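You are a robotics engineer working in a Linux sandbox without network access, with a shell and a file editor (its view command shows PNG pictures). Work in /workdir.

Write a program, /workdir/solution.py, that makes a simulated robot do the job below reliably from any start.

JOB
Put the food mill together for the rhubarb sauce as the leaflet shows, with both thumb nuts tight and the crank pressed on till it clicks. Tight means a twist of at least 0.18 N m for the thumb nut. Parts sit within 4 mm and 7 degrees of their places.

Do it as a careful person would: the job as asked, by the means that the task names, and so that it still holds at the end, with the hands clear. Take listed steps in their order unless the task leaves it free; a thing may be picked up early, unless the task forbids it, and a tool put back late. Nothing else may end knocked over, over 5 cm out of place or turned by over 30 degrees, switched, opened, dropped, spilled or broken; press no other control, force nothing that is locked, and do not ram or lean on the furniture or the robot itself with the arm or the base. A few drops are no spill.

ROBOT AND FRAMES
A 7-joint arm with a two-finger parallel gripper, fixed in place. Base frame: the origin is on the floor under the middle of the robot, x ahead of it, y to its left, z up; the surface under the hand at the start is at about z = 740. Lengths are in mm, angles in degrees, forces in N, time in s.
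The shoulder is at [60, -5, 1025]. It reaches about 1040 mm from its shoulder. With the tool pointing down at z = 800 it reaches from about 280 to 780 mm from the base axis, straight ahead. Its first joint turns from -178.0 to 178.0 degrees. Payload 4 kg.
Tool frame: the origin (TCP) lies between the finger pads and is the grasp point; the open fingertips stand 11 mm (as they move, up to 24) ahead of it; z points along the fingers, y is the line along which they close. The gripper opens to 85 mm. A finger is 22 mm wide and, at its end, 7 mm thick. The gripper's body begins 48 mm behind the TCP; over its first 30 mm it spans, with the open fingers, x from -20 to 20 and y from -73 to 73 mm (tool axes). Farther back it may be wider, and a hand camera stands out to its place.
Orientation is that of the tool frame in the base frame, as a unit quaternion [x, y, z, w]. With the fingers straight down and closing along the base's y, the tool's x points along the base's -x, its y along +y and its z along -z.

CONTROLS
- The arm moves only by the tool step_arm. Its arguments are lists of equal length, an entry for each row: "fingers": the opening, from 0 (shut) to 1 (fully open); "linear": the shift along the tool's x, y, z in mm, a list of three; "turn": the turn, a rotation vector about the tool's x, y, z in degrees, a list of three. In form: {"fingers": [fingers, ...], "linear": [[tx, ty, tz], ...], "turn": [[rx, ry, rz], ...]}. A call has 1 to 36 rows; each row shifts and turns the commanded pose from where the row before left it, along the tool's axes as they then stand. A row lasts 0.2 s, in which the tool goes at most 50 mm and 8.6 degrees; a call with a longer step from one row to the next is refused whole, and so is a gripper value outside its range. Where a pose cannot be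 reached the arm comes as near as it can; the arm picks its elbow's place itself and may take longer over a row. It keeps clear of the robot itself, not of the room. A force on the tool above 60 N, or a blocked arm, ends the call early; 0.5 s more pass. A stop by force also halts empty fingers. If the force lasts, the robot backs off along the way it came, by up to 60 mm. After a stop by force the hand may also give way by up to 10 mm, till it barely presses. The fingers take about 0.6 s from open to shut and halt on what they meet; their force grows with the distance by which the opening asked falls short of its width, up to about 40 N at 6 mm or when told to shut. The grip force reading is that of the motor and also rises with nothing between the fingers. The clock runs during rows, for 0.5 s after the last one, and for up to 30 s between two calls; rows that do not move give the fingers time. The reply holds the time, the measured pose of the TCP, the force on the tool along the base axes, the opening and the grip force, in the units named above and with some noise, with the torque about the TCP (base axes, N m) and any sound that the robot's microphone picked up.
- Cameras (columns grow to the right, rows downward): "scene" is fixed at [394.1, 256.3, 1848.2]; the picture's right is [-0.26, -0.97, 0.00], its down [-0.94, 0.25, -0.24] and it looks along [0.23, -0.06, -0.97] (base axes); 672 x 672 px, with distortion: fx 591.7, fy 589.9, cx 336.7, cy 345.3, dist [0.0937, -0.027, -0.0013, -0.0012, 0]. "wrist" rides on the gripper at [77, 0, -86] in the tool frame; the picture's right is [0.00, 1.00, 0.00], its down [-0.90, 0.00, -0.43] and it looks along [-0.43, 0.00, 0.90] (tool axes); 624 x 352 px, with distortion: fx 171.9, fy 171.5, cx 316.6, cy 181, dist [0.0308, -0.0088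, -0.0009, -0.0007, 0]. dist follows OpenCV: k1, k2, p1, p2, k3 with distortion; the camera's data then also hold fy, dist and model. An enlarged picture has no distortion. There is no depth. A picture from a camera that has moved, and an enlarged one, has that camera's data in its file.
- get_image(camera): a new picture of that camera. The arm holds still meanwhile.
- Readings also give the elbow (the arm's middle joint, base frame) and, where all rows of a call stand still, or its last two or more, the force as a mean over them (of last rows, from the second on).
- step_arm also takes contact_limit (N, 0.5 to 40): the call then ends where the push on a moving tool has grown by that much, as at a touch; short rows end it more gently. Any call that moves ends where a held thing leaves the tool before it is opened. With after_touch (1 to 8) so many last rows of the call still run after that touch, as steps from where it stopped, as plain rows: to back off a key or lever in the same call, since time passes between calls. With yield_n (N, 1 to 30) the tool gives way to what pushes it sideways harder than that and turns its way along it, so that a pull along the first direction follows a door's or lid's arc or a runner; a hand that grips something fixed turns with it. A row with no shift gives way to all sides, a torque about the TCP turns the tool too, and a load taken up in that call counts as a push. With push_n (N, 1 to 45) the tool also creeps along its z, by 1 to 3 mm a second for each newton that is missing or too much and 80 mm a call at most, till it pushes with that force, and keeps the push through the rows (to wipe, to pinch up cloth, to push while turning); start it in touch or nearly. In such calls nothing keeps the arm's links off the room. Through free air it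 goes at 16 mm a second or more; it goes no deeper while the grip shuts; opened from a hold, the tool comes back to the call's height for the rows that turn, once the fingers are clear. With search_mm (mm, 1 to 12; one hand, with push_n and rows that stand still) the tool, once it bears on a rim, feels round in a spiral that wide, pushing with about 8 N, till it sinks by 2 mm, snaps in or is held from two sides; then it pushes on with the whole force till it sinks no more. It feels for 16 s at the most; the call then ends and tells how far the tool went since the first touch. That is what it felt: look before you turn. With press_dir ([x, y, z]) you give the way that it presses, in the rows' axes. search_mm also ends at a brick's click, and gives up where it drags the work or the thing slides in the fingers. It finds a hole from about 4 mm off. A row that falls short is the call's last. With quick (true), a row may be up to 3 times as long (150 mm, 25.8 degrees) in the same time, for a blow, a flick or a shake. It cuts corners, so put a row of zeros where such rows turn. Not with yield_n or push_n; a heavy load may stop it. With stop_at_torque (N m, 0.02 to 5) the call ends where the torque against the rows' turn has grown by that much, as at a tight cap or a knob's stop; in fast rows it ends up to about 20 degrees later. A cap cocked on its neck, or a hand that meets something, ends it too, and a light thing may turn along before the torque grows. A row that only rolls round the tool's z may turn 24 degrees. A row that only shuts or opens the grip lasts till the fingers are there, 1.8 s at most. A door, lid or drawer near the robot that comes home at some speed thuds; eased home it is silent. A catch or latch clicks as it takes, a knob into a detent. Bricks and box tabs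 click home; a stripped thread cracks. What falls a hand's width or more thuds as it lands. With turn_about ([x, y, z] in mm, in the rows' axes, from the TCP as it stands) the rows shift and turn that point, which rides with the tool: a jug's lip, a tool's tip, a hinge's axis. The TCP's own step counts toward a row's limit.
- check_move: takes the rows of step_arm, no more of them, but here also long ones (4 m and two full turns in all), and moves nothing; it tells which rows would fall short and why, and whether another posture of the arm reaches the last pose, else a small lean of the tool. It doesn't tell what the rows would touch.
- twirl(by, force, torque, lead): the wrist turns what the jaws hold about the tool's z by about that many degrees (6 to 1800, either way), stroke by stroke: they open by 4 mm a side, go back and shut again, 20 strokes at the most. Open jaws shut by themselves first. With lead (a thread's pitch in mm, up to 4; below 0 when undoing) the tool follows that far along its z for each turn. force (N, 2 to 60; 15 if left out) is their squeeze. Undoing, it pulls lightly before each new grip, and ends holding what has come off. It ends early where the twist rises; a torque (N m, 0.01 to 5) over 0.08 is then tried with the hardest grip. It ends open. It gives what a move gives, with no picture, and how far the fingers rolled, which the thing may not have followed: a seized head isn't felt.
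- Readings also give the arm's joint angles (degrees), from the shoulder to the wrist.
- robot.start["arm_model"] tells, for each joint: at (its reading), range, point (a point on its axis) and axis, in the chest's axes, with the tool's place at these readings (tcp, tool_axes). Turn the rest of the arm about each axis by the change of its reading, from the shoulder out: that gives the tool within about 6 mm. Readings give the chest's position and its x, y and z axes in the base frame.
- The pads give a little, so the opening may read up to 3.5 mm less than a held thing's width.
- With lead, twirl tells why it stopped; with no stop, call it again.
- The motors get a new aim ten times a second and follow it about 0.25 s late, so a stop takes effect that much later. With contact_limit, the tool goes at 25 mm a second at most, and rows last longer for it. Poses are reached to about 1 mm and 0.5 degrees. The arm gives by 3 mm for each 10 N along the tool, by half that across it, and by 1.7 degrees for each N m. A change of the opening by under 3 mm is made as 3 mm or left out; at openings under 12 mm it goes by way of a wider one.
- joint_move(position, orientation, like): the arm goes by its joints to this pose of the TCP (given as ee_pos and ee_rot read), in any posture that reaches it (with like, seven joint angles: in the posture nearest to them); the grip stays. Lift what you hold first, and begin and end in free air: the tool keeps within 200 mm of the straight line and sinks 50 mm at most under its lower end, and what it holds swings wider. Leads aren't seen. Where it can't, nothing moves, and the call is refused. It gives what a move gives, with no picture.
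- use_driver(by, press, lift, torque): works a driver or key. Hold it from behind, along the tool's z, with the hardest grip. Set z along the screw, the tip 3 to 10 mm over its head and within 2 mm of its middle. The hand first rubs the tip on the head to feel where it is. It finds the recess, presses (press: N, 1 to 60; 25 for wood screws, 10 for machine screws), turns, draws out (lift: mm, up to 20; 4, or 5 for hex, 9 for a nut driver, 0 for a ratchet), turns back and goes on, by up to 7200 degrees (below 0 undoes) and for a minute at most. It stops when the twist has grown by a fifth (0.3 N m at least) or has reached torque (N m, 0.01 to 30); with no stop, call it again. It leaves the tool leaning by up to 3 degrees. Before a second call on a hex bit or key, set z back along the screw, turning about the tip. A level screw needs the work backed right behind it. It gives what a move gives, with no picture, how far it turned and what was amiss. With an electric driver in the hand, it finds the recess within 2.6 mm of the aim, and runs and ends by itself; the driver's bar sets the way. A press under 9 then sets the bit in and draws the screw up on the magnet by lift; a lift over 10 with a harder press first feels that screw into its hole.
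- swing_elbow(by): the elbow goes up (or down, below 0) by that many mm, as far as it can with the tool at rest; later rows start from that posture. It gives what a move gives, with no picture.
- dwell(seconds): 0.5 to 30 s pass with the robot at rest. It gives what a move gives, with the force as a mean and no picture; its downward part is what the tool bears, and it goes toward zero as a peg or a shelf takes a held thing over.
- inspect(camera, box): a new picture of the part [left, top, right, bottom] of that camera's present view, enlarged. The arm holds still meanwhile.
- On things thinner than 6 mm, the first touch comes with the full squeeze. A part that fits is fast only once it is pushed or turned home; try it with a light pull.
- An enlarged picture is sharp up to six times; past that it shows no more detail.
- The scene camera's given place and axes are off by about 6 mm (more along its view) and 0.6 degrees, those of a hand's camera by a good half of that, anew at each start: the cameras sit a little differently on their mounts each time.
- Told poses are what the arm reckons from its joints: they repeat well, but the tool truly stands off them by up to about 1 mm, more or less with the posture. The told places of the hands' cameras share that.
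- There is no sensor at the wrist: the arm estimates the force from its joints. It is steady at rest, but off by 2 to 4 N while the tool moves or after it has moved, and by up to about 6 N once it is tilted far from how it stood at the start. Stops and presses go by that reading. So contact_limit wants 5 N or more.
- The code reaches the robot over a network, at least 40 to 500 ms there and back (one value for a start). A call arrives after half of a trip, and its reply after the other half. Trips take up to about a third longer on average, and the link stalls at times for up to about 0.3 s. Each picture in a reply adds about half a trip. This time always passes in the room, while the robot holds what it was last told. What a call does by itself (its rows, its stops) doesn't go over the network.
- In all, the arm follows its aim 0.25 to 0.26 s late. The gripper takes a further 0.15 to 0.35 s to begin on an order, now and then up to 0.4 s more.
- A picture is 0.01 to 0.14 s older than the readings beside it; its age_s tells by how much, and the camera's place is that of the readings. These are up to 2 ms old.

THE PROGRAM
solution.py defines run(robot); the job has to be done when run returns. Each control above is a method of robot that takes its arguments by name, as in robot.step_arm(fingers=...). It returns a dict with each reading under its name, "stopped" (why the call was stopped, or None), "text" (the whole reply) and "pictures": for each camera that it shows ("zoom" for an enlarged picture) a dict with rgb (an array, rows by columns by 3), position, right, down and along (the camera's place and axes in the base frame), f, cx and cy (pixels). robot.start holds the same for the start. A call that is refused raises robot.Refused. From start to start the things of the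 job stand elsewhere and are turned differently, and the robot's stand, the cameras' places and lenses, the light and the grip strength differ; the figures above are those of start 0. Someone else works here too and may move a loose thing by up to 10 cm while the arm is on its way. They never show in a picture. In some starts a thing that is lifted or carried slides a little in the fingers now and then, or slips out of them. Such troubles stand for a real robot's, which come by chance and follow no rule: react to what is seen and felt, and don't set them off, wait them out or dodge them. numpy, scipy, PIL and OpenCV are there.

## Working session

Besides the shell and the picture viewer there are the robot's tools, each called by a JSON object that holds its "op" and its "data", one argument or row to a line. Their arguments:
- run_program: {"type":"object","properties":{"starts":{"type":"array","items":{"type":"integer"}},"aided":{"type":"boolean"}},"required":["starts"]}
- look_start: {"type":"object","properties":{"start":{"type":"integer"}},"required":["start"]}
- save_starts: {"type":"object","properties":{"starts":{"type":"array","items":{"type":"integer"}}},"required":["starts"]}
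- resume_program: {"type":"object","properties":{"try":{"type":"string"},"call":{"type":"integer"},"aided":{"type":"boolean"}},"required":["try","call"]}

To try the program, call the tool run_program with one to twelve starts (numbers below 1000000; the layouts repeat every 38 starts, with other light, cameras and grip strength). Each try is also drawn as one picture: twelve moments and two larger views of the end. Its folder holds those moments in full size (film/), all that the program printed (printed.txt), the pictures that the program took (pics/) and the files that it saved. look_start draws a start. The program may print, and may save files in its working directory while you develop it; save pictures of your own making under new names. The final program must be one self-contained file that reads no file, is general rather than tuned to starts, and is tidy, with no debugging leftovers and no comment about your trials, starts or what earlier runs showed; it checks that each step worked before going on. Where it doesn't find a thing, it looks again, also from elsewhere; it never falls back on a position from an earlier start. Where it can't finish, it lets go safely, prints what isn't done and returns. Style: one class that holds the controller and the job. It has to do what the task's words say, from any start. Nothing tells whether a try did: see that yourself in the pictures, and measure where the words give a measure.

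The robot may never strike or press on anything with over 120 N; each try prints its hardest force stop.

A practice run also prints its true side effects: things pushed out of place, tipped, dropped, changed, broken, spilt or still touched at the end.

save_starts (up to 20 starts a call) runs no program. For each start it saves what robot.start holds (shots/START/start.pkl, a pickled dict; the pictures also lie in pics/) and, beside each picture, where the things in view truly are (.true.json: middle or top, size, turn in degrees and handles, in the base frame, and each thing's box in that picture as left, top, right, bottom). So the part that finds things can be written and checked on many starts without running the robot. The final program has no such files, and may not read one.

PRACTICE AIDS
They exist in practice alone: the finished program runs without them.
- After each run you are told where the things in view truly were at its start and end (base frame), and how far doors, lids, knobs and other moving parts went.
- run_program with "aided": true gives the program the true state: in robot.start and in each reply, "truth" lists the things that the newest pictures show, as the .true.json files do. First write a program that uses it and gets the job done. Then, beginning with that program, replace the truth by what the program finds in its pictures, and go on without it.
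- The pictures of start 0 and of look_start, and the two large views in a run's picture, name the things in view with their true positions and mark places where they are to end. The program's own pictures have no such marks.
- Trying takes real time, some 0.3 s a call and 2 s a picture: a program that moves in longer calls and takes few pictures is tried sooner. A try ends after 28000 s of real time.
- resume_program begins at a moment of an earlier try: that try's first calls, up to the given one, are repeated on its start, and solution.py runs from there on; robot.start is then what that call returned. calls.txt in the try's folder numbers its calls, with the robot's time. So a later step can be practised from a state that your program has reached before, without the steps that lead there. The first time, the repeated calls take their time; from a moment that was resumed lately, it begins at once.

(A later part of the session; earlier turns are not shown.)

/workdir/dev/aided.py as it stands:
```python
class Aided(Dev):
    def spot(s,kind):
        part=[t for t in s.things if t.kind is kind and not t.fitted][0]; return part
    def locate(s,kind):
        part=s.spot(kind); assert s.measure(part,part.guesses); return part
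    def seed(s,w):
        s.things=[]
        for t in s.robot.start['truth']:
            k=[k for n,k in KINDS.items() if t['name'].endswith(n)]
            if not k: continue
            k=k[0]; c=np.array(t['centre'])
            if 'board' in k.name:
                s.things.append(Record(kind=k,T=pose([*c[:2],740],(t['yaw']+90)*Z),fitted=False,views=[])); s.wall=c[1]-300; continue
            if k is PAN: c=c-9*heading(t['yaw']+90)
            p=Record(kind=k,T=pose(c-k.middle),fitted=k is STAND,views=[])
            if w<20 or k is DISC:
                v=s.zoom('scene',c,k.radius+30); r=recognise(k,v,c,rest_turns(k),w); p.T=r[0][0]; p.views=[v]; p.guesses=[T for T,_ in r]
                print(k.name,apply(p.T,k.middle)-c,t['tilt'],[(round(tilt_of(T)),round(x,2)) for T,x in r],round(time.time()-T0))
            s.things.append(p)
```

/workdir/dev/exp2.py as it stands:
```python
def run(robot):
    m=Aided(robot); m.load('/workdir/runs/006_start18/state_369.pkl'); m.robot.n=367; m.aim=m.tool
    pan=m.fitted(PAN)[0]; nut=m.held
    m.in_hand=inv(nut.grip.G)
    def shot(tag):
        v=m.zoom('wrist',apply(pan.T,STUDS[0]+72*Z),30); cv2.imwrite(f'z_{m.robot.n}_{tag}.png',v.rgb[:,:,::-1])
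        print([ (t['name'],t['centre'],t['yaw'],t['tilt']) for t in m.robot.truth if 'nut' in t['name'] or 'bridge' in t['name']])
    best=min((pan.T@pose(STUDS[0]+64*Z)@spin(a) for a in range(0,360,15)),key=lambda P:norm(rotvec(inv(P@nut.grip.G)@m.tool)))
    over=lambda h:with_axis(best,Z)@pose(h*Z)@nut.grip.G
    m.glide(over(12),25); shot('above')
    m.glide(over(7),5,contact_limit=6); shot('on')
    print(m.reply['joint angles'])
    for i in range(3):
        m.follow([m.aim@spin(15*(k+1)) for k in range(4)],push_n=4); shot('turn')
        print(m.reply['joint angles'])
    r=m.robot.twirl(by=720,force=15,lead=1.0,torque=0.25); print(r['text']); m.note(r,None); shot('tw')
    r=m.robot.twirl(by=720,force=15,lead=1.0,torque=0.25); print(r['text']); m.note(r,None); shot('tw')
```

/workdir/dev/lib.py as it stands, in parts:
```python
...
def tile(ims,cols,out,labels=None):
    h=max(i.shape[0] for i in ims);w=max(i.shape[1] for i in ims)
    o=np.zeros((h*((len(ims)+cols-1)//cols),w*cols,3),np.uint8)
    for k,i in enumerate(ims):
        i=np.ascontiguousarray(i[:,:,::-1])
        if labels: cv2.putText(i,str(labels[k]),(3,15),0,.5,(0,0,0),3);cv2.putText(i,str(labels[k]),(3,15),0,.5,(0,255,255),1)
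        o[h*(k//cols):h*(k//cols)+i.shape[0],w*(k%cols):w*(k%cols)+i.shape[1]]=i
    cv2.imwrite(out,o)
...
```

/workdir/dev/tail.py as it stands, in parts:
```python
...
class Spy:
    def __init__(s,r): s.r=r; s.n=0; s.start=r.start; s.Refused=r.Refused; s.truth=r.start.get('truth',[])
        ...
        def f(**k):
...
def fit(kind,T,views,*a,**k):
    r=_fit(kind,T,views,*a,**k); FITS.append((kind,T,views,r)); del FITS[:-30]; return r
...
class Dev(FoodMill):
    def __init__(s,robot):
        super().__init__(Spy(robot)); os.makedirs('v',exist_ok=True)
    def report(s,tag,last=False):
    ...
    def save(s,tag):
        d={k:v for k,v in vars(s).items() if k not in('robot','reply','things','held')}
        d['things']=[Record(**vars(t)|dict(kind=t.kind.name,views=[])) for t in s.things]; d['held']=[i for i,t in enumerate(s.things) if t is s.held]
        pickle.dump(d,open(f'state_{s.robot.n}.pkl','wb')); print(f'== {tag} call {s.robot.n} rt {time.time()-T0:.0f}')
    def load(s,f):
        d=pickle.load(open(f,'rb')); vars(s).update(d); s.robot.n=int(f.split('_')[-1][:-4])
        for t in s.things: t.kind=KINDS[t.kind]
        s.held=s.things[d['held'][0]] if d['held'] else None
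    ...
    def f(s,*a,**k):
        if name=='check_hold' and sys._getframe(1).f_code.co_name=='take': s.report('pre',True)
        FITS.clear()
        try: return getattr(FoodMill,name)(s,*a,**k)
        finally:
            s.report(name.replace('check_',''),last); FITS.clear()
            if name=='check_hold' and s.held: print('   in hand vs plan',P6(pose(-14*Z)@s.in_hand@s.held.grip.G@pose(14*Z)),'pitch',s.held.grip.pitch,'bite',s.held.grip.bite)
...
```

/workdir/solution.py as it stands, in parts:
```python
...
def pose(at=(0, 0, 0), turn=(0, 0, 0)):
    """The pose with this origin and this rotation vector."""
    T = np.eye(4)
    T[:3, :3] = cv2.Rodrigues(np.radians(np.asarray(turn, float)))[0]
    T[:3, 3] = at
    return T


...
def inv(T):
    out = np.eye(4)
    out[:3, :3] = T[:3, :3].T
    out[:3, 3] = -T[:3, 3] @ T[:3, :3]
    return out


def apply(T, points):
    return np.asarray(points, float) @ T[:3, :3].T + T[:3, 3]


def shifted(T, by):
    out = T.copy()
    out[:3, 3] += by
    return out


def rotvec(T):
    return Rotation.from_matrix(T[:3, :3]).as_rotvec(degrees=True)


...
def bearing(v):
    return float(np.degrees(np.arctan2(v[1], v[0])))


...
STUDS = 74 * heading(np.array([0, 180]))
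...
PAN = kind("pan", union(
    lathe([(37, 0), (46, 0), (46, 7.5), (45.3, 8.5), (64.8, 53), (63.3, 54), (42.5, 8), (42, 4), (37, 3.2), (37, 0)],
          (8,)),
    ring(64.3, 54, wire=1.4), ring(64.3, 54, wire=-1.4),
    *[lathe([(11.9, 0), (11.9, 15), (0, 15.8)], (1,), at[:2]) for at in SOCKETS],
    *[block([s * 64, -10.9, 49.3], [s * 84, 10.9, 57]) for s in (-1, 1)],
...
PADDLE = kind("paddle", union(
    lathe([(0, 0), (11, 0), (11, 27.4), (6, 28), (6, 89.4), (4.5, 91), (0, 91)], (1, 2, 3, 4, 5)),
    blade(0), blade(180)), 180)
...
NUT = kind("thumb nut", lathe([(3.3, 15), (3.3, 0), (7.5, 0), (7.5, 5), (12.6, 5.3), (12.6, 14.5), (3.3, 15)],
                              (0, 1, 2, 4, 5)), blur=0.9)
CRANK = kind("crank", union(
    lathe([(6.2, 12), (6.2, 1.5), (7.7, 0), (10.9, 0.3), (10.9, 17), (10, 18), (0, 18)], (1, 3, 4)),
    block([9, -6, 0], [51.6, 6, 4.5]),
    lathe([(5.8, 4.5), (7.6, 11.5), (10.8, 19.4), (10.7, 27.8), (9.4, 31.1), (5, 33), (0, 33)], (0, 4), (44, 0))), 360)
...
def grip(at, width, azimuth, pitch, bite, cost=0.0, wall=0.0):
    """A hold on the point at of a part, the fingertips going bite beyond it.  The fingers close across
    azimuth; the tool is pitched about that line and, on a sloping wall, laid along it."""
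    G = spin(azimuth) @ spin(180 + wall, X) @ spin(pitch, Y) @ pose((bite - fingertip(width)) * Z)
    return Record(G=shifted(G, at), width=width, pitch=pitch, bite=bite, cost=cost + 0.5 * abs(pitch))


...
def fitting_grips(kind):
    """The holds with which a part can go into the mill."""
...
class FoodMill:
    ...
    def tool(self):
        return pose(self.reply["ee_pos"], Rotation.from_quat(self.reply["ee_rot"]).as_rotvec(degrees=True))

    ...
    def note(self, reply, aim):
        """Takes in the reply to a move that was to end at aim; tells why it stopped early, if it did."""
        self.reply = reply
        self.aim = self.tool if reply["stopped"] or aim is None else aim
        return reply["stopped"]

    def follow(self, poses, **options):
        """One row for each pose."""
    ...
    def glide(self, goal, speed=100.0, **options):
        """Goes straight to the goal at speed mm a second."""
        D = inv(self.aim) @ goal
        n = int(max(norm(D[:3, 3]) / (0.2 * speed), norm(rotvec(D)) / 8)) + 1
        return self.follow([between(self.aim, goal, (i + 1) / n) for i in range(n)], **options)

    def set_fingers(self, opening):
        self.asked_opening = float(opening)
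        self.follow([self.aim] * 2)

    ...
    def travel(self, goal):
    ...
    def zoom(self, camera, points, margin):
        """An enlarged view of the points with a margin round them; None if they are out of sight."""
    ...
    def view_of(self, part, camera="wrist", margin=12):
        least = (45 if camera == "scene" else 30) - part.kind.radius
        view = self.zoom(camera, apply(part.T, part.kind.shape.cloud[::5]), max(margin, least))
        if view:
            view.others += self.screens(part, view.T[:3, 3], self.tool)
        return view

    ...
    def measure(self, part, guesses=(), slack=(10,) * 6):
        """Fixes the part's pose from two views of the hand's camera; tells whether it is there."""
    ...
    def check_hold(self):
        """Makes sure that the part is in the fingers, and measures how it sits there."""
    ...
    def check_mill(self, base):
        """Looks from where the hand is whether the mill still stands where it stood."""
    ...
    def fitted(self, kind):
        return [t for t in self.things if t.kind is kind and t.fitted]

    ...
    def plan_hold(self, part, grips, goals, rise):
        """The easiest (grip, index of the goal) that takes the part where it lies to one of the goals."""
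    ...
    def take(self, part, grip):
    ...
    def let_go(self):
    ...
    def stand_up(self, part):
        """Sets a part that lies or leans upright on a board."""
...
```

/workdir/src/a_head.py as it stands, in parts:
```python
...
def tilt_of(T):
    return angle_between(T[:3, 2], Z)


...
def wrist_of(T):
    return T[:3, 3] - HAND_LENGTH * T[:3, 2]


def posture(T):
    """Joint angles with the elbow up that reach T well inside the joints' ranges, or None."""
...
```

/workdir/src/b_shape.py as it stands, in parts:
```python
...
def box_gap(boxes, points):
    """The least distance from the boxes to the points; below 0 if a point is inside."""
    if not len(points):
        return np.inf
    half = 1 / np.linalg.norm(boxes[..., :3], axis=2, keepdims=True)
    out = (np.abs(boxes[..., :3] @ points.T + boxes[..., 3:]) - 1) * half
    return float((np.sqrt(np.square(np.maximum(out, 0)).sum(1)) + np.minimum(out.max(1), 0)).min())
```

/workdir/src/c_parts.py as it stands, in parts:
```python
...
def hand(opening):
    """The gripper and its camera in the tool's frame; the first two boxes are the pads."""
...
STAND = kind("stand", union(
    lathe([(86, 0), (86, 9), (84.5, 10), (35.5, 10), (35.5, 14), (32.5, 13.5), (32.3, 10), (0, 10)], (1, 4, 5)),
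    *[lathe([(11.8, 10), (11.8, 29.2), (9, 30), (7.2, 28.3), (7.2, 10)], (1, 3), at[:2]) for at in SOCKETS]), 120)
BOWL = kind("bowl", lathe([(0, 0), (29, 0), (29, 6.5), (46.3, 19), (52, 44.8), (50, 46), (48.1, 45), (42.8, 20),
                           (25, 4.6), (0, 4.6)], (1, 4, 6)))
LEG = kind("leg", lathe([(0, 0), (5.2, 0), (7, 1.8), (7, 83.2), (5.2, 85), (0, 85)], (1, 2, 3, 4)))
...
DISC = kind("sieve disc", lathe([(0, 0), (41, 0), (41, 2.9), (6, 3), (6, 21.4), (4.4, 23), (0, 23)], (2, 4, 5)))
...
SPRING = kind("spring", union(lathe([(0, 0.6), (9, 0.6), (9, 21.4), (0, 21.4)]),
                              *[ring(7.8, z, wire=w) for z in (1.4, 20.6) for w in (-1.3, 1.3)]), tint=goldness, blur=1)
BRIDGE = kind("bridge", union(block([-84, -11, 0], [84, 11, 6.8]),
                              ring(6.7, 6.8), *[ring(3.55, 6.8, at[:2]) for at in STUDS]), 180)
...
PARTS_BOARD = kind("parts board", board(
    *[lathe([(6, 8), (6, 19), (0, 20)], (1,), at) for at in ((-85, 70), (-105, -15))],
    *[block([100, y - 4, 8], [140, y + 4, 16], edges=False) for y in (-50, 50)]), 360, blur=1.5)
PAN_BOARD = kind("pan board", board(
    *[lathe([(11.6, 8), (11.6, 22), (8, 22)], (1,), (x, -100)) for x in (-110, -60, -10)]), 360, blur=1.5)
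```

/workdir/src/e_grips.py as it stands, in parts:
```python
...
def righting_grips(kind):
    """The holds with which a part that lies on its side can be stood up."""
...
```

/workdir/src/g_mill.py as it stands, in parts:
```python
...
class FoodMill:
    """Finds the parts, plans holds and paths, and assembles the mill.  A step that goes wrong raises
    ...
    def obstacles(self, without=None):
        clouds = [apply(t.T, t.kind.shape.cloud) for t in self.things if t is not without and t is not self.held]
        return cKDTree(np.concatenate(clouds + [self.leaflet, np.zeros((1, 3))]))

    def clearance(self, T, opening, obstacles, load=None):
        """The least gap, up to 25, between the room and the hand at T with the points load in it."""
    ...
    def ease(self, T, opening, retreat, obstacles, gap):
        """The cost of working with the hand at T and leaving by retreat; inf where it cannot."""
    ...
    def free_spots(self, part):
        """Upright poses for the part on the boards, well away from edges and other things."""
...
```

{"op": "resume_program", "data": {
  "try": "006_start18",
  "call": 367,
  "aided": true
}}

```text
start 18: the program crashed; ended at 780 s after 0 calls; force stops 0; side effects: mill nut0 is still touched; picture: runs/007_start18/film.png
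truly, at the start (base frame, mm): mill stand middle [512.0, 110.0, 755.0], turned -88.0 degrees; mill leg middle [400.0, 259.0, 790.0], turned 90.0 degrees; mill leg middle [450.0, 259.0, 790.0], turned 90.0 degrees; mill leg middle [500.0, 259.0, 790.0], turned 90.0 degrees; sauce bowl middle [368.0, 380.0, 771.0], turned -107.0 degrees; mill pan middle [578.0, 431.0, 784.0], turned -176.0 degrees; sieve disc middle [538.0, -58.0, 759.0], turned 5.0 degrees; mill paddle middle [370.0, -42.0, 793.0], turned -100.0 degrees; mill spring middle [428.0, -196.0, 759.0], turned -80.0 degrees; mill bridge middle [620.0, -170.0, 759.0], turned -90.0 degrees; thumb nut middle [359.0, -188.0, 756.0], turned -49.0 degrees; thumb nut middle [475.0, -320.0, 748.0], turned 76.0 degrees; mill crank middle [488.0, -262.0, 760.0], turned -137.0 degrees; mill parts board middle [500.0, -170.0, 750.0], turned -90.0 degrees
truly, at the end (base frame, mm): mill stand middle [512.0, 110.0, 755.0], turned -88.0 degrees; mill leg middle [475.0, 169.0, 794.0], turned -143.0 degrees; mill leg middle [479.0, 48.0, 794.0], turned -17.0 degrees; sauce bowl middle [513.0, 109.0, 775.0], turned 57.0 degrees; mill pan middle [508.0, 116.0, 861.0], turned 32.0 degrees; sieve disc middle [513.0, 109.0, 840.0], turned 128.0 degrees; mill paddle middle [513.0, 110.0, 877.0], turned -148.0 degrees; mill spring middle [512.0, 110.0, 871.0], turned -128.0 degrees; mill bridge middle [513.0, 109.0, 886.0], turned -147.0 degrees; thumb nut middle [576.0, 148.0, 925.0], turned -79.0 degrees; thumb nut middle [475.0, -320.0, 748.0], turned 76.0 degrees; mill crank middle [488.0, -262.0, 760.0], turned -137.0 degrees; food mill leaflet middle [826.0, 181.0, 873.0], turned -80.0 degrees; mill pan board middle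 [510.0, 359.0, 751.0], turned -90.0 degrees; mill parts board middle [500.0, -170.0, 750.0], turned -90.0 degrees
Traceback (most recent call last):
  File "solution.py", line 1105, in run
    m=Aided(robot); m.load('/workdir/runs/006_start18/state_369.pkl'); m.robot.n=367; m.aim=m.tool
  File "solution.py", line 1060, in __init__
    super().__init__(Spy(robot)); os.makedirs('v',exist_ok=True)
    ~~~~~~~~~~~~~~~~^^^^^^^^^^^^
  File "solution.py", line 639, in __init__
    self.wrist_mount = inv(self.tool) @ self.camera_pose(self.lenses["wrist"])
                                                         ~~~~~~~~~~~^^^^^^^^^
KeyError: 'wrist'
```

```bash
cd /workdir && python - <<'E'
s=open('dev/tail.py').read()
s=s.replace("""    def __init__(s,robot):
        super().__init__(Spy(robot)); os.makedirs('v',exist_ok=True)""","""    def __init__(s,robot,state=None):
        os.makedirs('v',exist_ok=True)
        if state: s.robot=Spy(robot); s.reply=robot.start; s.load('/workdir/runs/'+state)
        else: super().__init__(Spy(robot))""")
open('dev/tail.py','w').write(s)
s=open('dev/exp2.py').read()
s=s.replace("m=Aided(robot); m.load('/workdir/runs/006_start18/state_369.pkl'); m.robot.n=367; m.aim=m.tool","m=Aided(robot,'006_start18/state_369.pkl'); m.robot.n=367; m.note(m.robot.dwell(seconds=0.5),None)")
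open('dev/exp2.py','w').write(s)
E
cat src/*.py dev/tail.py dev/aided.py dev/exp2.py > solution.py
```

```text
(no output)
```

{"op": "resume_program", "data": {
  "try": "006_start18",
  "call": 367,
  "aided": true
}}

```text
start 18: the program ran to its end; ended at 917 s after 15 calls; force stops 0; side effects: none; picture: runs/008_start18/film.png
truly, at the start (base frame, mm): mill stand middle [512.0, 110.0, 755.0], turned -88.0 degrees; mill leg middle [400.0, 259.0, 790.0], turned 90.0 degrees; mill leg middle [450.0, 259.0, 790.0], turned 90.0 degrees; mill leg middle [500.0, 259.0, 790.0], turned 90.0 degrees; sauce bowl middle [368.0, 380.0, 771.0], turned -107.0 degrees; mill pan middle [578.0, 431.0, 784.0], turned -176.0 degrees; sieve disc middle [538.0, -58.0, 759.0], turned 5.0 degrees; mill paddle middle [370.0, -42.0, 793.0], turned -100.0 degrees; mill spring middle [428.0, -196.0, 759.0], turned -80.0 degrees; mill bridge middle [620.0, -170.0, 759.0], turned -90.0 degrees; thumb nut middle [359.0, -188.0, 756.0], turned -49.0 degrees; thumb nut middle [475.0, -320.0, 748.0], turned 76.0 degrees; mill crank middle [488.0, -262.0, 760.0], turned -137.0 degrees; mill parts board middle [500.0, -170.0, 750.0], turned -90.0 degrees
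truly, at the end (base frame, mm): mill stand middle [512.0, 110.0, 755.0], turned -88.0 degrees; mill leg middle [479.0, 48.0, 794.0], turned -16.0 degrees; mill leg middle [582.0, 113.0, 794.0], turned -142.0 degrees; sauce bowl middle [513.0, 109.0, 775.0], turned 57.0 degrees; mill pan middle [507.0, 117.0, 861.0], turned 33.0 degrees; sieve disc middle [512.0, 109.0, 840.0], turned 129.0 degrees; mill paddle middle [512.0, 110.0, 877.0], turned -148.0 degrees; mill spring middle [512.0, 111.0, 871.0], turned -127.0 degrees; mill bridge middle [512.0, 110.0, 886.0], turned -147.0 degrees; thumb nut middle [574.0, 150.0, 899.0], turned 99.0 degrees; thumb nut middle [475.0, -320.0, 748.0], turned 76.0 degrees; mill crank middle [488.0, -262.0, 760.0], turned -137.0 degrees; food mill leaflet middle [826.0, 181.0, 873.0], turned -80.0 degrees; mill pan board middle [510.0, 359.0, 751.0], turned -90.0 degrees; mill parts board middle [500.0, -170.0, 750.0], turned -90.0 degrees
, -1.6, 78.3, 1.0, 65.3, 105.5]
  #373 run t789 p[574.7, 147.9, 923.8] F[0.7, 0.3, 3.0] M[-0.24, 0.06, -0.1] w23.5 g35.7 {'push_n': 4} 
[('mill bridge', [512.0, 110.0, 886.0], -148.0, 0), ('thumb nut', [574.0, 149.0, 903.0], -140.0, 0), ('thumb nut', [475.0, -320.0, 748.0], 76.0, 0)]
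[22.8, 36.2, 12.1, 79.0, -7.9, 65.3, 52.1]
  #375 run t792 p[575.3, 148.0, 923.6] F[0.5, 0.8, 5.0] M[-0.55, 0.09, 0.09] w23.5 g36.1 {'push_n': 4} 
[('mill bridge', [513.0, 110.0, 886.0], -148.0, 0), ('thumb nut', [575.0, 149.0, 903.0], 160.0, 0), ('thumb nut', [475.0, -320.0, 748.0], 76.0, 0)]
[30.6, 37.5, 25.8, 79.0, -16.7, 66.9, -0.9]
  #377 run t796 p[575.0, 147.8, 923.4] F[2.2, 0.8, 3.6] M[-0.29, 0.5, 0.05] w23.5 g35.4 {'push_n': 4} 
[('mill bridge', [513.0, 110.0, 886.0], -148.0, 0), ('thumb nut', [574.0, 149.0, 903.0], 100.0, 0), ('thumb nut', [475.0, -320.0, 748.0], 76.0, 0)]
[37.7, 40.0, 39.4, 79.4, -25.9, 69.5, -53.8]
  #379 run t855 p[573.3, 150.6, 922.6] F[0.5, 1.4, 1.3] M[-0.5, 0.07, -0.08] w36.0 g0.0 {'by': 720, 'force': 15, 'lead': 1.0, 'torque': 0.25} ['mean force: [0.65, 1.31, 1.25]', 'fingers rolled: 720.0', 'strokes: 6']
clock: 855.3
ee_pos: [573.3, 150.6, 922.6]
ee_rot: [0.874, -0.486, 0.005, -0.01]
contact_force: [0.5, 1.4, 1.3]
mean force: [0.65, 1.31, 1.25]
ft_torque: [-0.5, 0.07, -0.08]
width: 36.0
gripper_force: 0.0
joint angles: [28.5, 36.3, 21.6, 80.5, -14.6, 64.6, -62.9]
elbow: [283.1, 115.1, 1361.9]
chest position: [-0.1, 0.0, 1024.8]
chest axes: [[1.0, 0.0, 0.0], [0.0, 1.0, 0.0], [0.0, 0.0, 1.0]]
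fingers rolled: 720.0
strokes: 6
[('mill bridge', [513.0, 111.0, 886.0], -147.0, 0), ('thumb nut', [574.0, 150.0, 901.0], 100.0, 0), ('thumb nut', [475.0, -320.0, 748.0], 76.0, 0)]
  #381 run t916 p[572.5, 149.8, 921.6] F[1.4, 0.7, 0.9] M[-0.1, 0.31, 0.11] w36.0 g0.1 {'by': 720, 'force': 15, 'lead': 1.0, 'torque': 0.25} ['mean force: [1.49, 0.57, 0.91]', 'fingers rolled: 720.0', 'strokes: 6']
clock: 916.0
ee_pos: [572.5, 149.8, 921.6]
ee_rot: [0.874, -0.486, 0.004, -0.012]
contact_force: [1.4, 0.7, 0.9]
mean force: [1.49, 0.57, 0.91]
ft_torque: [-0.1, 0.31, 0.11]
width: 36.0
gripper_force: 0.1
joint angles: [25.2, 35.7, 16.0, 80.7, -11.2, 63.8, -65.3]
elbow: [286.1, 100.0, 1365.0]
chest position: [-0.1, 0.0, 1024.8]
chest axes: [[1.0, 0.0, 0.0], [0.0, 1.0, 0.0], [0.0, 0.0, 1.0]]
fingers rolled: 720.0
strokes: 6
[('mill bridge', [512.0, 110.0, 886.0], -147.0, 0), ('thumb nut', [574.0, 150.0, 899.0], 99.0, 0), ('thumb nut', [475.0, -320.0, 748.0], 76.0, 0)]
```

```bash
cd /workdir && tail -3 runs/008_start18/calls.txt | cut -c1-200; python - <<'E'
exec(open('dev/lib.py').read())
fs=sorted(glob.glob('runs/008_start18/z_*.png'))
tile([cv2.imread(f)[:,130:490,::-1] for f in fs],4,'t.png',[f.split('/')[-1] for f in fs])
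E
cat > dev/exp2.py <<'E'
def run(robot):
    m=Aided(robot,'006_start18/state_369.pkl'); m.robot.n=382; m.note(m.robot.dwell(seconds=0.5),None)
    pan=m.fitted(PAN)[0]; nut=m.held
    def shot(tag):
        v=m.zoom('wrist',apply(pan.T,STUDS[0]+72*Z),30); cv2.imwrite(f'z_{m.robot.n}_{tag}.png',v.rgb[:,:,::-1])
        print([ (t['name'],t['centre'],t['yaw'],t['tilt']) for t in m.robot.truth if 'nut' in t['name'] or 'bridge' in t['name']])
    m.asked_opening=36
    m.glide(shifted(m.aim,-3*Z))
    for i in range(2):
        r=m.robot.twirl(by=1080,force=15,lead=1.0,torque=0.25); print(r['stopped'],list(r)); m.note(r,None); shot('tw')
    print([t for t in m.robot.truth if 'nut' in t['name']])
E
cat src/*.py dev/tail.py dev/aided.py dev/exp2.py > solution.py
```

```text
380 855.9 s inspect
381 916.0 s twirl
382 916.5 s inspect
```

View /workdir/t.png

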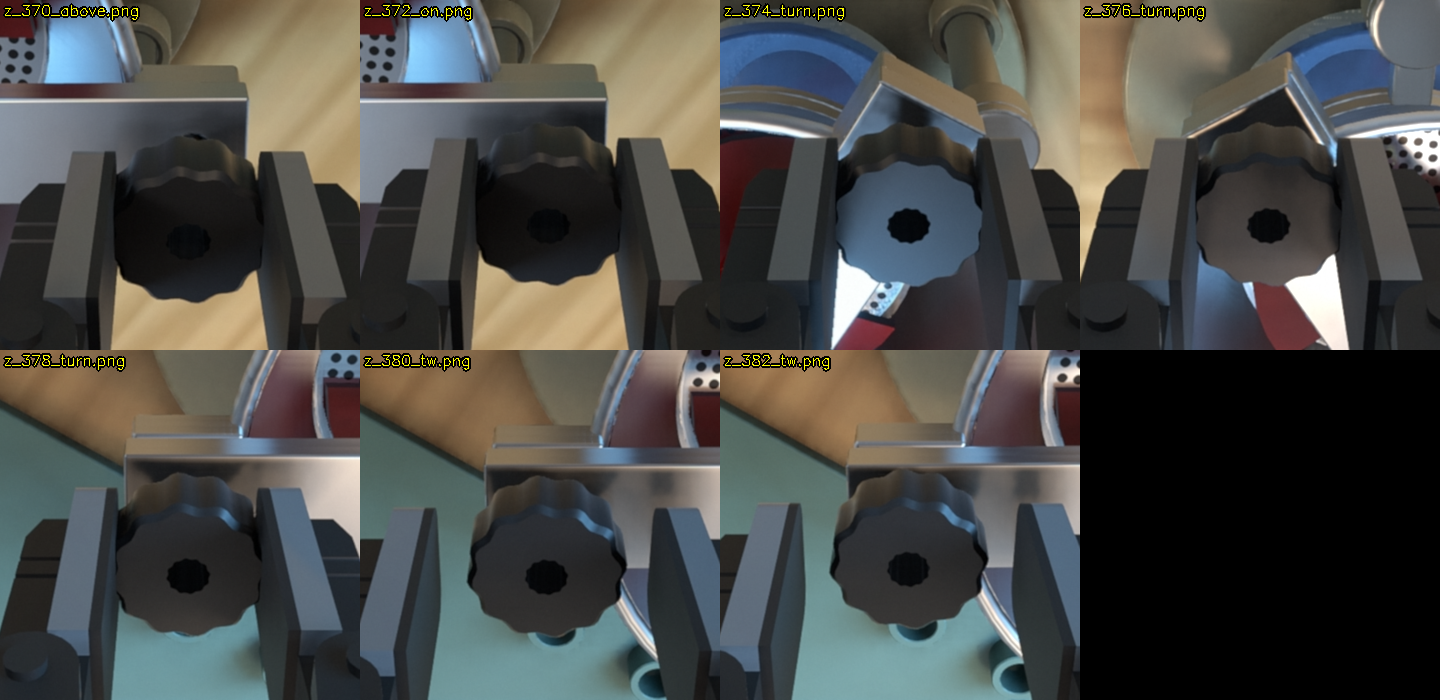

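{"op": "resume_program", "data": {
  "try": "008_start18",
  "call": 382,
  "aided": true
}}

```text
start 18: the program ran to its end; ended at 989 s after 6 calls; force stops 0; side effects: none; picture: runs/009_start18/film.png
truly, at the start (base frame, mm): mill stand middle [512.0, 110.0, 755.0], turned -88.0 degrees; mill leg middle [400.0, 259.0, 790.0], turned 90.0 degrees; mill leg middle [450.0, 259.0, 790.0], turned 90.0 degrees; mill leg middle [500.0, 259.0, 790.0], turned 90.0 degrees; sauce bowl middle [368.0, 380.0, 771.0], turned -107.0 degrees; mill pan middle [578.0, 431.0, 784.0], turned -176.0 degrees; sieve disc middle [538.0, -58.0, 759.0], turned 5.0 degrees; mill paddle middle [370.0, -42.0, 793.0], turned -100.0 degrees; mill spring middle [428.0, -196.0, 759.0], turned -80.0 degrees; mill bridge middle [620.0, -170.0, 759.0], turned -90.0 degrees; thumb nut middle [359.0, -188.0, 756.0], turned -49.0 degrees; thumb nut middle [475.0, -320.0, 748.0], turned 76.0 degrees; mill crank middle [488.0, -262.0, 760.0], turned -137.0 degrees; mill parts board middle [500.0, -170.0, 750.0], turned -90.0 degrees
truly, at the end (base frame, mm): mill stand middle [512.0, 110.0, 755.0], turned -88.0 degrees; mill leg middle [480.0, 47.0, 794.0], turned -11.0 degrees; mill leg middle [582.0, 113.0, 795.0], turned -141.0 degrees; sauce bowl middle [513.0, 109.0, 775.0], turned 57.0 degrees; mill pan middle [507.0, 116.0, 861.0], turned 33.0 degrees; sieve disc middle [513.0, 109.0, 841.0], turned 129.0 degrees; mill paddle middle [513.0, 110.0, 878.0], turned -148.0 degrees; mill spring middle [513.0, 111.0, 871.0], turned -127.0 degrees; mill bridge middle [513.0, 110.0, 886.0], turned -147.0 degrees; thumb nut middle [574.0, 149.0, 897.0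], turned -101.0 degrees; thumb nut middle [475.0, -320.0, 748.0], turned 76.0 degrees; mill crank middle [488.0, -262.0, 760.0], turned -137.0 degrees; food mill leaflet middle [826.0, 181.0, 873.0], turned -80.0 degrees; mill pan board middle [510.0, 359.0, 751.0], turned -90.0 degrees; mill parts board middle [500.0, -170.0, 750.0], turned -90.0 degrees
  #384 run t920 p[572.6, 149.7, 918.3] F[1.7, 0.6, 0.9] M[-0.17, 0.22, 0.1] w36.0 g0.0  
  #385 run t975 p[572.4, 148.4, 919.1] F[0.6, 1.1, 1.0] M[-0.31, 0.12, 0.0] w36.0 g0.1 {'by': 1080, 'force': 15, 'lead': 1.0, 'torque': 0.25} ['mean force: [0.61, 1.14, 1.01]', 'fingers rolled: 563.0', 'strokes: 6', 'stopped: the twist at the wrist rose to the torque asked for']
the twist at the wrist rose to the torque asked for ['stopped', 'text', 'clock', 'ee_pos', 'ee_rot', 'contact_force', 'mean force', 'ft_torque', 'width', 'gripper_force', 'joint angles', 'elbow', 'chest position', 'chest axes', 'fingers rolled', 'strokes', 'truth', 'pictures']
[('mill bridge', [512.0, 110.0, 886.0], -147.0, 0), ('thumb nut', [574.0, 150.0, 897.0], -93.0, 0), ('thumb nut', [475.0, -320.0, 748.0], 76.0, 0)]
  #387 run t988 p[572.7, 147.4, 919.6] F[1.1, 1.2, 0.7] M[-0.27, 0.23, 0.02] w36.0 g0.0 {'by': 1080, 'force': 15, 'lead': 1.0, 'torque': 0.25} ['mean force: [1.22, 1.22, 0.75]', 'fingers rolled: 2.0', 'strokes: 2', 'stopped: the twist at the wrist rose to the torque asked for']
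the twist at the wrist rose to the torque asked for ['stopped', 'text', 'clock', 'ee_pos', 'ee_rot', 'contact_force', 'mean force', 'ft_torque', 'width', 'gripper_force', 'joint angles', 'elbow', 'chest position', 'chest axes', 'fingers rolled', 'strokes', 'truth', 'pictures']
[('mill bridge', [513.0, 110.0, 886.0], -147.0, 0), ('thumb nut', [574.0, 149.0, 897.0], -101.0, 0), ('thumb nut', [475.0, -320.0, 748.0], 76.0, 0)]
[{'name': 'thumb nut', 'centre': [574.0, 149.0, 897.0], 'size': [26.0, 26.0, 15.0], 'yaw': -101.0, 'tilt': 0, 'foot_top_z': [890.0, 905.0]}, {'name': 'thumb nut', 'centre': [475.0, -320.0, 748.0], 'size': [26.0, 26.0, 15.0], 'yaw': 76.0, 'tilt': 0, 'foot_top_z': [740.0, 755.0]}]
```

```bash
cd /workdir && cat > dev/exp2.py <<'E'
def run(robot):
    m=Aided(robot,'006_start18/state_369.pkl'); m.robot.n=386; m.note(m.robot.dwell(seconds=0.5),None)
    pan=m.fitted(PAN)[0]; nut=m.held; m.held=None
    nut.T=pose([574,148.6,889.7]); m.asked_opening=36
    v=m.view_of(nut); v.doubt=.01; nut.T,sh=fit(NUT,nut.T,[v],(3,3,.5,.1,.1,.1)); print(nut.T[:3,3],sh)
    def state(tag):
        M=np.array([robot.dwell(seconds=0.5)['ft_torque'] for _ in range(8)])
        tr=robot.inspect(camera='wrist',box=[200,100,420,300])['truth']
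        print(tag,M.mean(0),M.std(0)[2].round(2),[(t['name'][-3:],t['centre'][2],t['yaw']) for t in tr if t['centre'][2]>880 and('nut' in t['name'] or 'bridge' in t['name'])])
    c=nut.T[:3,3]; y0=bearing(m.tool[:3,1])-90+100
    G=pose(c,y0*Z)@grip(10*Z,25,0,0,6).G
    turned=lambda a:pose(c,-a*Z)@pose(-c)@G
    m.glide(G); state('open'); m.set_fingers(0); state('shut')
    m.glide(turned(-60)); state('loosened')
    a=-60
    for lim in (.1,.15,.2):
        print(m.follow([turned(a+3*(k+1)) for k in range(36)],stop_at_torque=lim))
        a=-bearing((m.tool@inv(G))[:3,0]); state(f'lim {lim} a {a:.1f}')
        m.glide(turned(-60)); a=-60
    m.robot=robot
    for a in range(-30,61,6):
        m.glide(turned(a)); state(f'a {a} {m.reply.get("sound")} {m.reply["width"]}')
    m.set_fingers(36); state('open')
E
cat src/*.py dev/tail.py dev/aided.py dev/exp2.py > solution.py
```

```text
(no output)
```

{"op": "resume_program", "data": {
  "try": "009_start18",
  "call": 386,
  "aided": true
}}

```text
start 18: the program ran to its end; ended at 1317 s after 235 calls; force stops 0; side effects: none; picture: runs/010_start18/film.png
truly, at the start (base frame, mm): mill stand middle [512.0, 110.0, 755.0], turned -88.0 degrees; mill leg middle [400.0, 259.0, 790.0], turned 90.0 degrees; mill leg middle [450.0, 259.0, 790.0], turned 90.0 degrees; mill leg middle [500.0, 259.0, 790.0], turned 90.0 degrees; sauce bowl middle [368.0, 380.0, 771.0], turned -107.0 degrees; mill pan middle [578.0, 431.0, 784.0], turned -176.0 degrees; sieve disc middle [538.0, -58.0, 759.0], turned 5.0 degrees; mill paddle middle [370.0, -42.0, 793.0], turned -100.0 degrees; mill spring middle [428.0, -196.0, 759.0], turned -80.0 degrees; mill bridge middle [620.0, -170.0, 759.0], turned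 -90.0 degrees; thumb nut middle [359.0, -188.0, 756.0], turned -49.0 degrees; thumb nut middle [475.0, -320.0, 748.0], turned 76.0 degrees; mill crank middle [488.0, -262.0, 760.0], turned -137.0 degrees; mill parts board middle [500.0, -170.0, 750.0], turned -90.0 degrees
truly, at the end (base frame, mm): mill stand middle [512.0, 110.0, 755.0], turned -88.0 degrees; mill leg middle [480.0, 47.0, 794.0], turned -6.0 degrees; sauce bowl middle [512.0, 109.0, 775.0], turned 57.0 degrees; mill pan middle [507.0, 117.0, 861.0], turned 33.0 degrees; sieve disc middle [512.0, 109.0, 841.0], turned 129.0 degrees; mill paddle middle [513.0, 110.0, 878.0], turned -148.0 degrees; mill spring middle [512.0, 110.0, 871.0], turned -127.0 degrees; mill bridge middle [512.0, 110.0, 886.0], turned -147.0 degrees; thumb nut middle [574.0, 149.0, 898.0], turned -118.0 degrees; thumb nut middle [475.0, -320.0, 748.0], turned 76.0 degrees; mill crank middle [488.0, -262.0, 760.0], turned -137.0 degrees; food mill leaflet middle [826.0, 181.0, 873.0], turned -80.0 degrees; mill pan board middle [510.0, 359.0, 751.0], turned -90.0 degrees; mill parts board middle [500.0, -170.0, 750.0], turned -90.0 degrees
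5.5  
  #394 run t1042 p[574.1, 148.3, 918.4] F[0.7, 1.3, 1.2] M[-0.17, 0.13, -0.09] w24.1 g35.8 {'stop_at_torque': 0.15} ['stopped in row 5: the torque grew by the amount asked; the commanded pose is now the measured one']
stopped in row 5: the torque grew by the amount asked; the commanded pose is now the measured one
lim 0.15 a -50.9 [-0.18  0.13 -0.1 ] 0.01 [('dge', 886.0, -147.0), ('nut', 898.0, -37.0)]
  #395 run t1056 p[574.3, 148.6, 918.4] F[0.5, 1.8, 2.5] M[-0.37, 0.35, -0.03] w24.1 g36.0  
  #396 run t1063 p[574.5, 148.5, 918.4] F[1.8, 1.7, 1.7] M[-0.36, 0.33, -0.09] w23.5 g35.8 {'stop_at_torque': 0.2} ['stopped in row 20: the torque grew by the amount asked; the commanded pose is now the measured one']
stopped in row 20: the torque grew by the amount asked; the commanded pose is now the measured one
lim 0.2 a -3.0 [-0.37  0.36 -0.08] 0.01 [('dge', 887.0, -150.0), ('nut', 898.0, -84.0)]
  #397 run t1078 p[574.0, 148.1, 918.3] F[1.0, 0.1, 3.9] M[-0.08, 0.38, -0.12] w23.5 g35.7  
a -30 None 23.5 [-0.33  0.12 -0.06] 0.01 [('dge', 886.0, -147.0), ('nut', 897.0, -57.0)]
a -24 None 23.5 [-0.35  0.39  0.07] 0.01 [('dge', 886.0, -147.0), ('nut', 897.0, -63.0)]
a -18 None 23.5 [-0.37  0.09  0.16] 0.01 [('dge', 886.0, -147.0), ('nut', 897.0, -69.0)]
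a -12 None 23.5 [-0.27  0.05  0.02] 0.01 [('dge', 886.0, -148.0), ('nut', 897.0, -75.0)]
a -6 None 23.5 [-0.08 -0.01  0.07] 0.01 [('dge', 887.0, -149.0), ('nut', 897.0, -81.0)]
a 0 None 23.5 [-0.38  0.32  0.08] 0.03 [('dge', 887.0, -150.0), ('nut', 897.0, -87.0)]
a 6 None 23.5 [-0.17  0.19  0.09] 0.04 [('dge', 887.0, -150.0), ('nut', 897.0, -92.0)]
a 12 None 23.5 [-0.14  0.17  0.27] 0.05 [('dge', 887.0, -150.0), ('nut', 897.0, -97.0)]
a 18 None 23.5 [-0.34  0.33  0.03] 0.05 [('dge', 887.0, -150.0), ('nut', 898.0, -103.0)]
a 24 None 24.1 [-0.43  0.41  0.23] 0.06 [('dge', 887.0, -150.0), ('nut', 898.0, -108.0)]
a 30 None 24.1 [-0.57  0.16  0.12] 0.07 [('dge', 887.0, -150.0), ('nut', 897.0, -113.0)]
a 36 None 24.5 [-0.45  0.28  0.31] 0.07 [('dge', 887.0, -150.0), ('nut', 898.0, -117.0)]
a 42 None 24.8 [-0.42  0.35  0.22] 0.06 [('dge', 887.0, -150.0), ('nut', 898.0, -119.0)]
a 48 None 25.2 [-0.47  0.4   0.32] 0.06 [('dge', 887.0, -150.0), ('nut', 898.0, -120.0)]
a 54 None 25.5 [-0.24  0.    0.44] 0.05 [('dge', 887.0, -150.0), ('nut', 898.0, -121.0)]
a 60 None 25.5 [-0.26  0.18  0.03] 0.02 [('dge', 887.0, -150.0), ('nut', 898.0, -122.0)]
open [-0.12  0.25 -0.08] 0.01 [('dge', 886.0, -147.0), ('nut', 898.0, -118.0)]
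```

```bash
cd /workdir && head -22 runs/010_start18/printed.txt | cut -c1-260
```

```text
[573.95 148.67 889.72] 0.9034674045124125
  #389 run t981 p[573.8, 148.5, 918.2] F[1.0, 0.8, 1.7] M[-0.31, 0.18, 0.08] w36.0 g0.1  
open [-0.34  0.21  0.08] 0.01 [('dge', 886.0, -147.0), ('nut', 897.0, -93.0)]
  #390 set_fingers t996 p[573.9, 148.2, 918.2] F[1.0, 0.8, 1.8] M[-0.34, 0.19, 0.09] w24.5 g36.0  ['mean force: [0.98, 0.82, 1.74]']
shut [-0.35  0.17  0.08] 0.02 [('dge', 886.0, -146.0), ('nut', 897.0, -93.0)]
  #391 run t1011 p[573.5, 147.9, 918.4] F[-0.3, 1.2, 0.1] M[-0.31, 0.0, -0.06] w24.5 g35.8  
loosened [-0.35  0.01 -0.08] 0.01 [('dge', 887.0, -144.0), ('nut', 898.0, -33.0)]
  #392 run t1026 p[574.4, 148.0, 918.3] F[1.1, 1.8, 0.4] M[-0.59, 0.39, 0.07] w24.1 g35.9 {'stop_at_torque': 0.1} ['stopped in row 6: the torque grew by the amount asked; the commanded pose is now the measured one']
stopped in row 6: the torque grew by the amount asked; the commanded pose is now the measured one
lim 0.1 a -46.6 [-0.56  0.4   0.07] 0.01 [('dge', 886.0, -147.0), ('nut', 898.0, -41.0)]
  #393 run t1040 p[573.9, 148.5, 918.5] F[1.0, 1.2, 2.2] M[-0.31, 0.24, -0.1] w24.1 g35.5  
  #394 run t1042 p[574.1, 148.3, 918.4] F[0.7, 1.3, 1.2] M[-0.17, 0.13, -0.09] w24.1 g35.8 {'stop_at_torque': 0.15} ['stopped in row 5: the torque grew by the amount asked; the commanded pose is now the measured one']
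stopped in row 5: the torque grew by the amount asked; the commanded pose is now the measured one
lim 0.15 a -50.9 [-0.18  0.13 -0.1 ] 0.01 [('dge', 886.0, -147.0), ('nut', 898.0, -37.0)]
  #395 run t1056 p[574.3, 148.6, 918.4] F[0.5, 1.8, 2.5] M[-0.37, 0.35, -0.03] w24.1 g36.0  
  #396 run t1063 p[574.5, 148.5, 918.4] F[1.8, 1.7, 1.7] M[-0.36, 0.33, -0.09] w23.5 g35.8 {'stop_at_torque': 0.2} ['stopped in row 20: the torque grew by the amount asked; the commanded pose is now the measured one']
stopped in row 20: the torque grew by the amount asked; the commanded pose is now the measured one
lim 0.2 a -3.0 [-0.37  0.36 -0.08] 0.01 [('dge', 887.0, -150.0), ('nut', 898.0, -84.0)]
  #397 run t1078 p[574.0, 148.1, 918.3] F[1.0, 0.1, 3.9] M[-0.08, 0.38, -0.12] w23.5 g35.7  
a -30 None 23.5 [-0.33  0.12 -0.06] 0.01 [('dge', 886.0, -147.0), ('nut', 897.0, -57.0)]
a -24 None 23.5 [-0.35  0.39  0.07] 0.01 [('dge', 886.0, -147.0), ('nut', 897.0, -63.0)]
a -18 None 23.5 [-0.37  0.09  0.16] 0.01 [('dge', 886.0, -147.0), ('nut', 897.0, -69.0)]
```

```bash
cd /workdir && cat > dev/exp2.py <<'E'
def run(robot):
    m=Aided(robot,'006_start18/state_369.pkl'); m.robot.n=388; m.note(m.robot.dwell(seconds=0.5),None)
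    pan=m.fitted(PAN)[0]; nut=m.held; m.held=None; nut.fitted=True
    nut.T=pose([574,148.6,889.7]); m.asked_opening=36
    m.glide(shifted(m.aim,60*Z))
    pad=m.fitted(PADDLE)[0]
    kind=CRANK; entry=12
    places=lambda:[pose(apply(pad.T,79*Z),rotvec(pan.T))]
    part=m.locate(kind)
    m.stand_up(part); m.save('stood')
    print(m.measure(part))
    grip=m.plan_hold(part,fitting_grips(kind),places(),entry+22); m.take(part,grip)
    over=lambda h:places()[grip.goal]@pose(h*Z)@inv(m.in_hand)
    m.travel(over(entry+20)); m.check_mill(pan); m.check_hold(); m.save('over')
    def shot(tag):
        v=m.zoom('wrist',apply(pan.T,90*Z),50); cv2.imwrite(f'z_{m.robot.n}_{tag}.png',v.rgb[:,:,::-1])
        print([ (t['name'],t['centre'],t['yaw'],t['tilt'],t['foot_top_z']) for t in m.robot.truth if 'crank' in t['name'] or 'paddle' in t['name']])
    shot('over')
    m.glide(over(entry+3),25,contact_limit=8); shot('a')
    m.glide(over(-2),6,contact_limit=8); shot('b')
    for f in (10,20,30,40):
        m.follow([m.aim]*8,push_n=f); m.aim=m.tool; shot(f'p{f}')
    print(list(m.reply))
    m.let_go(); shot('end')
E
cat src/*.py dev/tail.py dev/aided.py dev/exp2.py > solution.py
```

```text
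(no output)
```

{"op": "resume_program", "data": {
  "try": "009_start18",
  "call": 388,
  "aided": true
}}

```text
start 18: the program crashed; ended at 1003 s after 8 calls; force stops 0; side effects: none; picture: runs/011_start18/film.png
truly, at the start (base frame, mm): mill stand middle [512.0, 110.0, 755.0], turned -88.0 degrees; mill leg middle [400.0, 259.0, 790.0], turned 90.0 degrees; mill leg middle [450.0, 259.0, 790.0], turned 90.0 degrees; mill leg middle [500.0, 259.0, 790.0], turned 90.0 degrees; sauce bowl middle [368.0, 380.0, 771.0], turned -107.0 degrees; mill pan middle [578.0, 431.0, 784.0], turned -176.0 degrees; sieve disc middle [538.0, -58.0, 759.0], turned 5.0 degrees; mill paddle middle [370.0, -42.0, 793.0], turned -100.0 degrees; mill spring middle [428.0, -196.0, 759.0], turned -80.0 degrees; mill bridge middle [620.0, -170.0, 759.0], turned -90.0 degrees; thumb nut middle [359.0, -188.0, 756.0], turned -49.0 degrees; thumb nut middle [475.0, -320.0, 748.0], turned 76.0 degrees; mill crank middle [488.0, -262.0, 760.0], turned -137.0 degrees; mill parts board middle [500.0, -170.0, 750.0], turned -90.0 degrees
truly, at the end (base frame, mm): mill stand middle [512.0, 110.0, 755.0], turned -88.0 degrees; mill leg middle [480.0, 47.0, 794.0], turned -11.0 degrees; sauce bowl middle [513.0, 109.0, 775.0], turned 57.0 degrees; mill pan middle [507.0, 116.0, 861.0], turned 33.0 degrees; sieve disc middle [513.0, 109.0, 841.0], turned 129.0 degrees; mill paddle middle [513.0, 110.0, 878.0], turned -148.0 degrees; mill bridge middle [513.0, 110.0, 886.0], turned -147.0 degrees; thumb nut middle [574.0, 149.0, 897.0], turned -101.0 degrees; thumb nut middle [475.0, -320.0, 748.0], turned 76.0 degrees; mill crank middle [488.0, -262.0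, 760.0], turned -137.0 degrees; mill parts board middle [500.0, -170.0, 750.0], turned -90.0 degrees
  #390 run t992 p[572.9, 147.4, 980.2] F[2.2, 0.7, 1.0] M[-0.14, 0.36, -0.09] w36.0 g0.0  
  #391 travel t995 p[522.0, -208.6, 877.7] F[0.7, 1.2, 2.3] M[-0.37, 0.19, -0.06] w36.0 g0.1  
  #394 travel t1001 p[406.5, -215.0, 857.2] F[0.7, 0.8, 3.0] M[-0.08, 0.31, -0.09] w36.0 g0.0  
@396 measure crank share 0.86 at [ 487.32 -262.44  759.58] tilt 80.1 yaw -137.8 moved [0.38 1.53] rt 125
Traceback (most recent call last):
  File "solution.py", line 1115, in run
    m.stand_up(part); m.save('stood')
    ~~~~~~~~~~^^^^^^
  File "solution.py", line 986, in stand_up
    raise RuntimeError(f"no way to take hold of the {part.kind.name}")
RuntimeError: no way to take hold of the crank
```

```bash
cd /workdir && grep -v " travel " runs/011_start18/printed.txt | head -32 | cut -c1-200; python - <<'E'
exec(open('dev/lib.py').read())
fs=sorted(glob.glob('runs/011_start18/v/*.jpg'))+sorted(glob.glob('runs/011_start18/z_*.png'))
tile([cv2.resize(cv2.imread(f)[:,:,::-1],None,fx=.55,fy=.55,interpolation=cv2.INTER_AREA) for f in fs],4,'t.png',[f.split('/')[-1] for f in fs])
E
```

```text
  #390 run t992 p[572.9, 147.4, 980.2] F[2.2, 0.7, 1.0] M[-0.14, 0.36, -0.09] w36.0 g0.0  
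@396 measure crank share 0.86 at [ 487.32 -262.44  759.58] tilt 80.1 yaw -137.8 moved [0.38 1.53] rt 125
Traceback (most recent call last):
  File "solution.py", line 1115, in run
    m.stand_up(part); m.save('stood')
    ~~~~~~~~~~^^^^^^
  File "solution.py", line 986, in stand_up
    raise RuntimeError(f"no way to take hold of the {part.kind.name}")
RuntimeError: no way to take hold of the crank
```

View /workdir/t.png

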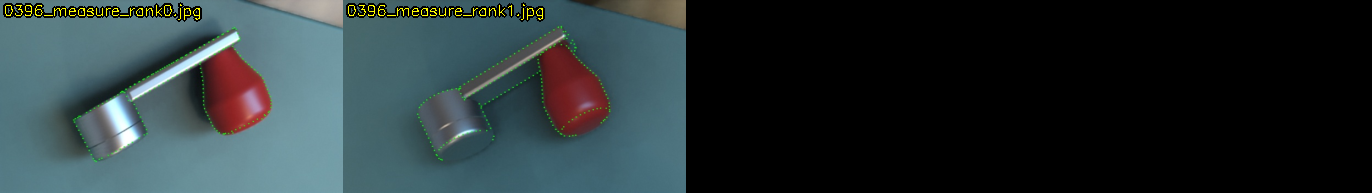

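```bash
cd /workdir && cat >> dev/lib.py <<'E'
KINDS={k.name:k for k in (STAND,BOWL,LEG,PAN,DISC,PADDLE,SPRING,BRIDGE,NUT,CRANK,PARTS_BOARD,PAN_BOARD)}
def loadm(f):
    s=FoodMill.__new__(FoodMill); d=pickle.load(open('/workdir/runs/'+f,'rb')); vars(s).update(d)
    for t in s.things: t.kind=KINDS[t.kind]
    s.held=s.things[d['held'][0]] if d['held'] else None
    return s
E
python - <<'E'
exec(open('dev/lib.py').read())
m=loadm('006_start18/state_346.pkl')
part=[t for t in m.things if t.kind is CRANK][0]
part.T=pickle.load(open('runs/011_start18/v/0396_measure.pkl','rb'))[2]
print(part.T,m.wall)
spots=m.free_spots(part); print([s[:3,3] for s in spots[::18]])
ob=m.obstacles(part)
for g in righting_grips(CRANK):
    T=part.T@g.G
    if tilt_of(T)<100 or g.bite==3: continue
    print(g.pitch,g.bite,round(180-tilt_of(T)),'self %.1f'%box_gap(hand(round(g.width+6)).boxes,apply(inv(g.G),CRANK.shape.cloud)),posture(T) is not None,'clr %.1f'%m.clearance(T,g.width+13,ob),wrist_of(T).round(),'place %.1f'%min(m.ease(s@g.G,g.width+12,40*Z,ob,.8) for s in spots))
E
```

```text
[[  -0.74    0.06   -0.67  514.6 ]
 [  -0.67   -0.17    0.72 -259.67]
 [  -0.07    0.98    0.17  758.27]
 [   0.      0.      0.      1.  ]] -470.0
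[array([ 478.06, -210.  ,  748.  ]), array([503.06, -90.  , 748.  ])]
5 7 80 self 3.0 True clr -29.7 [269. -18. 817.] place 0.0
5 5 80 self 2.8 True clr -29.4 [268. -16. 818.] place 0.0
10 7 80 self 3.0 True clr -29.1 [292.  -2. 819.] place 0.0
10 5 80 self 2.9 True clr -28.8 [291.  -0. 819.] place 0.0
15 7 79 self 2.9 True clr -28.6 [317.  12. 820.] place 0.0
15 5 79 self 2.9 True clr -28.3 [316.  14. 820.] place 0.0
20 7 79 self 2.9 True clr -28.3 [343.  24. 820.] place 0.0
20 5 79 self 2.9 True clr -27.9 [342.  26. 820.] place 0.0
25 7 79 self 2.9 True clr -28.3 [370.  34. 820.] place 0.9
25 5 79 self 3.0 True clr -28.0 [369.  36. 820.] place 0.9
30 7 79 self 2.9 True clr -28.7 [397.  42. 820.] place 3.2
30 5 79 self 3.1 True clr -28.3 [397.  44. 820.] place 3.1
35 7 80 self 2.8 True clr -29.2 [425.  47. 819.] place 5.1
35 5 80 self 3.1 True clr -28.8 [425.  49. 819.] place 5.1
40 7 80 self 2.8 True clr -29.8 [454.  49. 817.] place 6.2
40 5 80 self 3.1 True clr -29.5 [454.  51. 818.] place 6.2
-40 7 80 self 2.8 True clr -29.8 [454.  49. 817.] place 0.0
-40 5 80 self 3.1 True clr -29.5 [454.  51. 818.] place 0.0
-35 7 80 self 2.8 True clr -29.2 [425.  47. 819.] place 0.0
-35 5 80 self 3.1 True clr -28.8 [425.  49. 819.] place 0.0
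-30 7 79 self 2.9 True clr -28.7 [397.  42. 820.] place 0.0
-30 5 79 self 3.1 True clr -28.3 [397.  44. 820.] place 0.0
-25 7 79 self 2.9 True clr -28.3 [370.  34. 820.] place 0.0
-25 5 79 self 3.0 True clr -28.0 [369.  36. 820.] place 0.0
-20 7 79 self 2.9 True clr -28.3 [343.  24. 820.] place 0.0
-20 5 79 self 2.9 True clr -27.9 [342.  26. 820.] place 0.0
-15 7 79 self 2.9 True clr -28.6 [317.  12. 820.] place 0.0
-15 5 79 self 2.9 True clr -28.3 [316.  14. 820.] place 0.0
-10 7 80 self 3.0 True clr -29.1 [292.  -2. 819.] place 0.0
-10 5 80 self 2.9 True clr -28.8 [291.  -0. 819.] place 0.0
-5 7 80 self 3.0 True clr -29.7 [269. -18. 817.] place 0.0
-5 5 80 self 2.8 True clr -29.4 [268. -16. 818.] place 0.0
```

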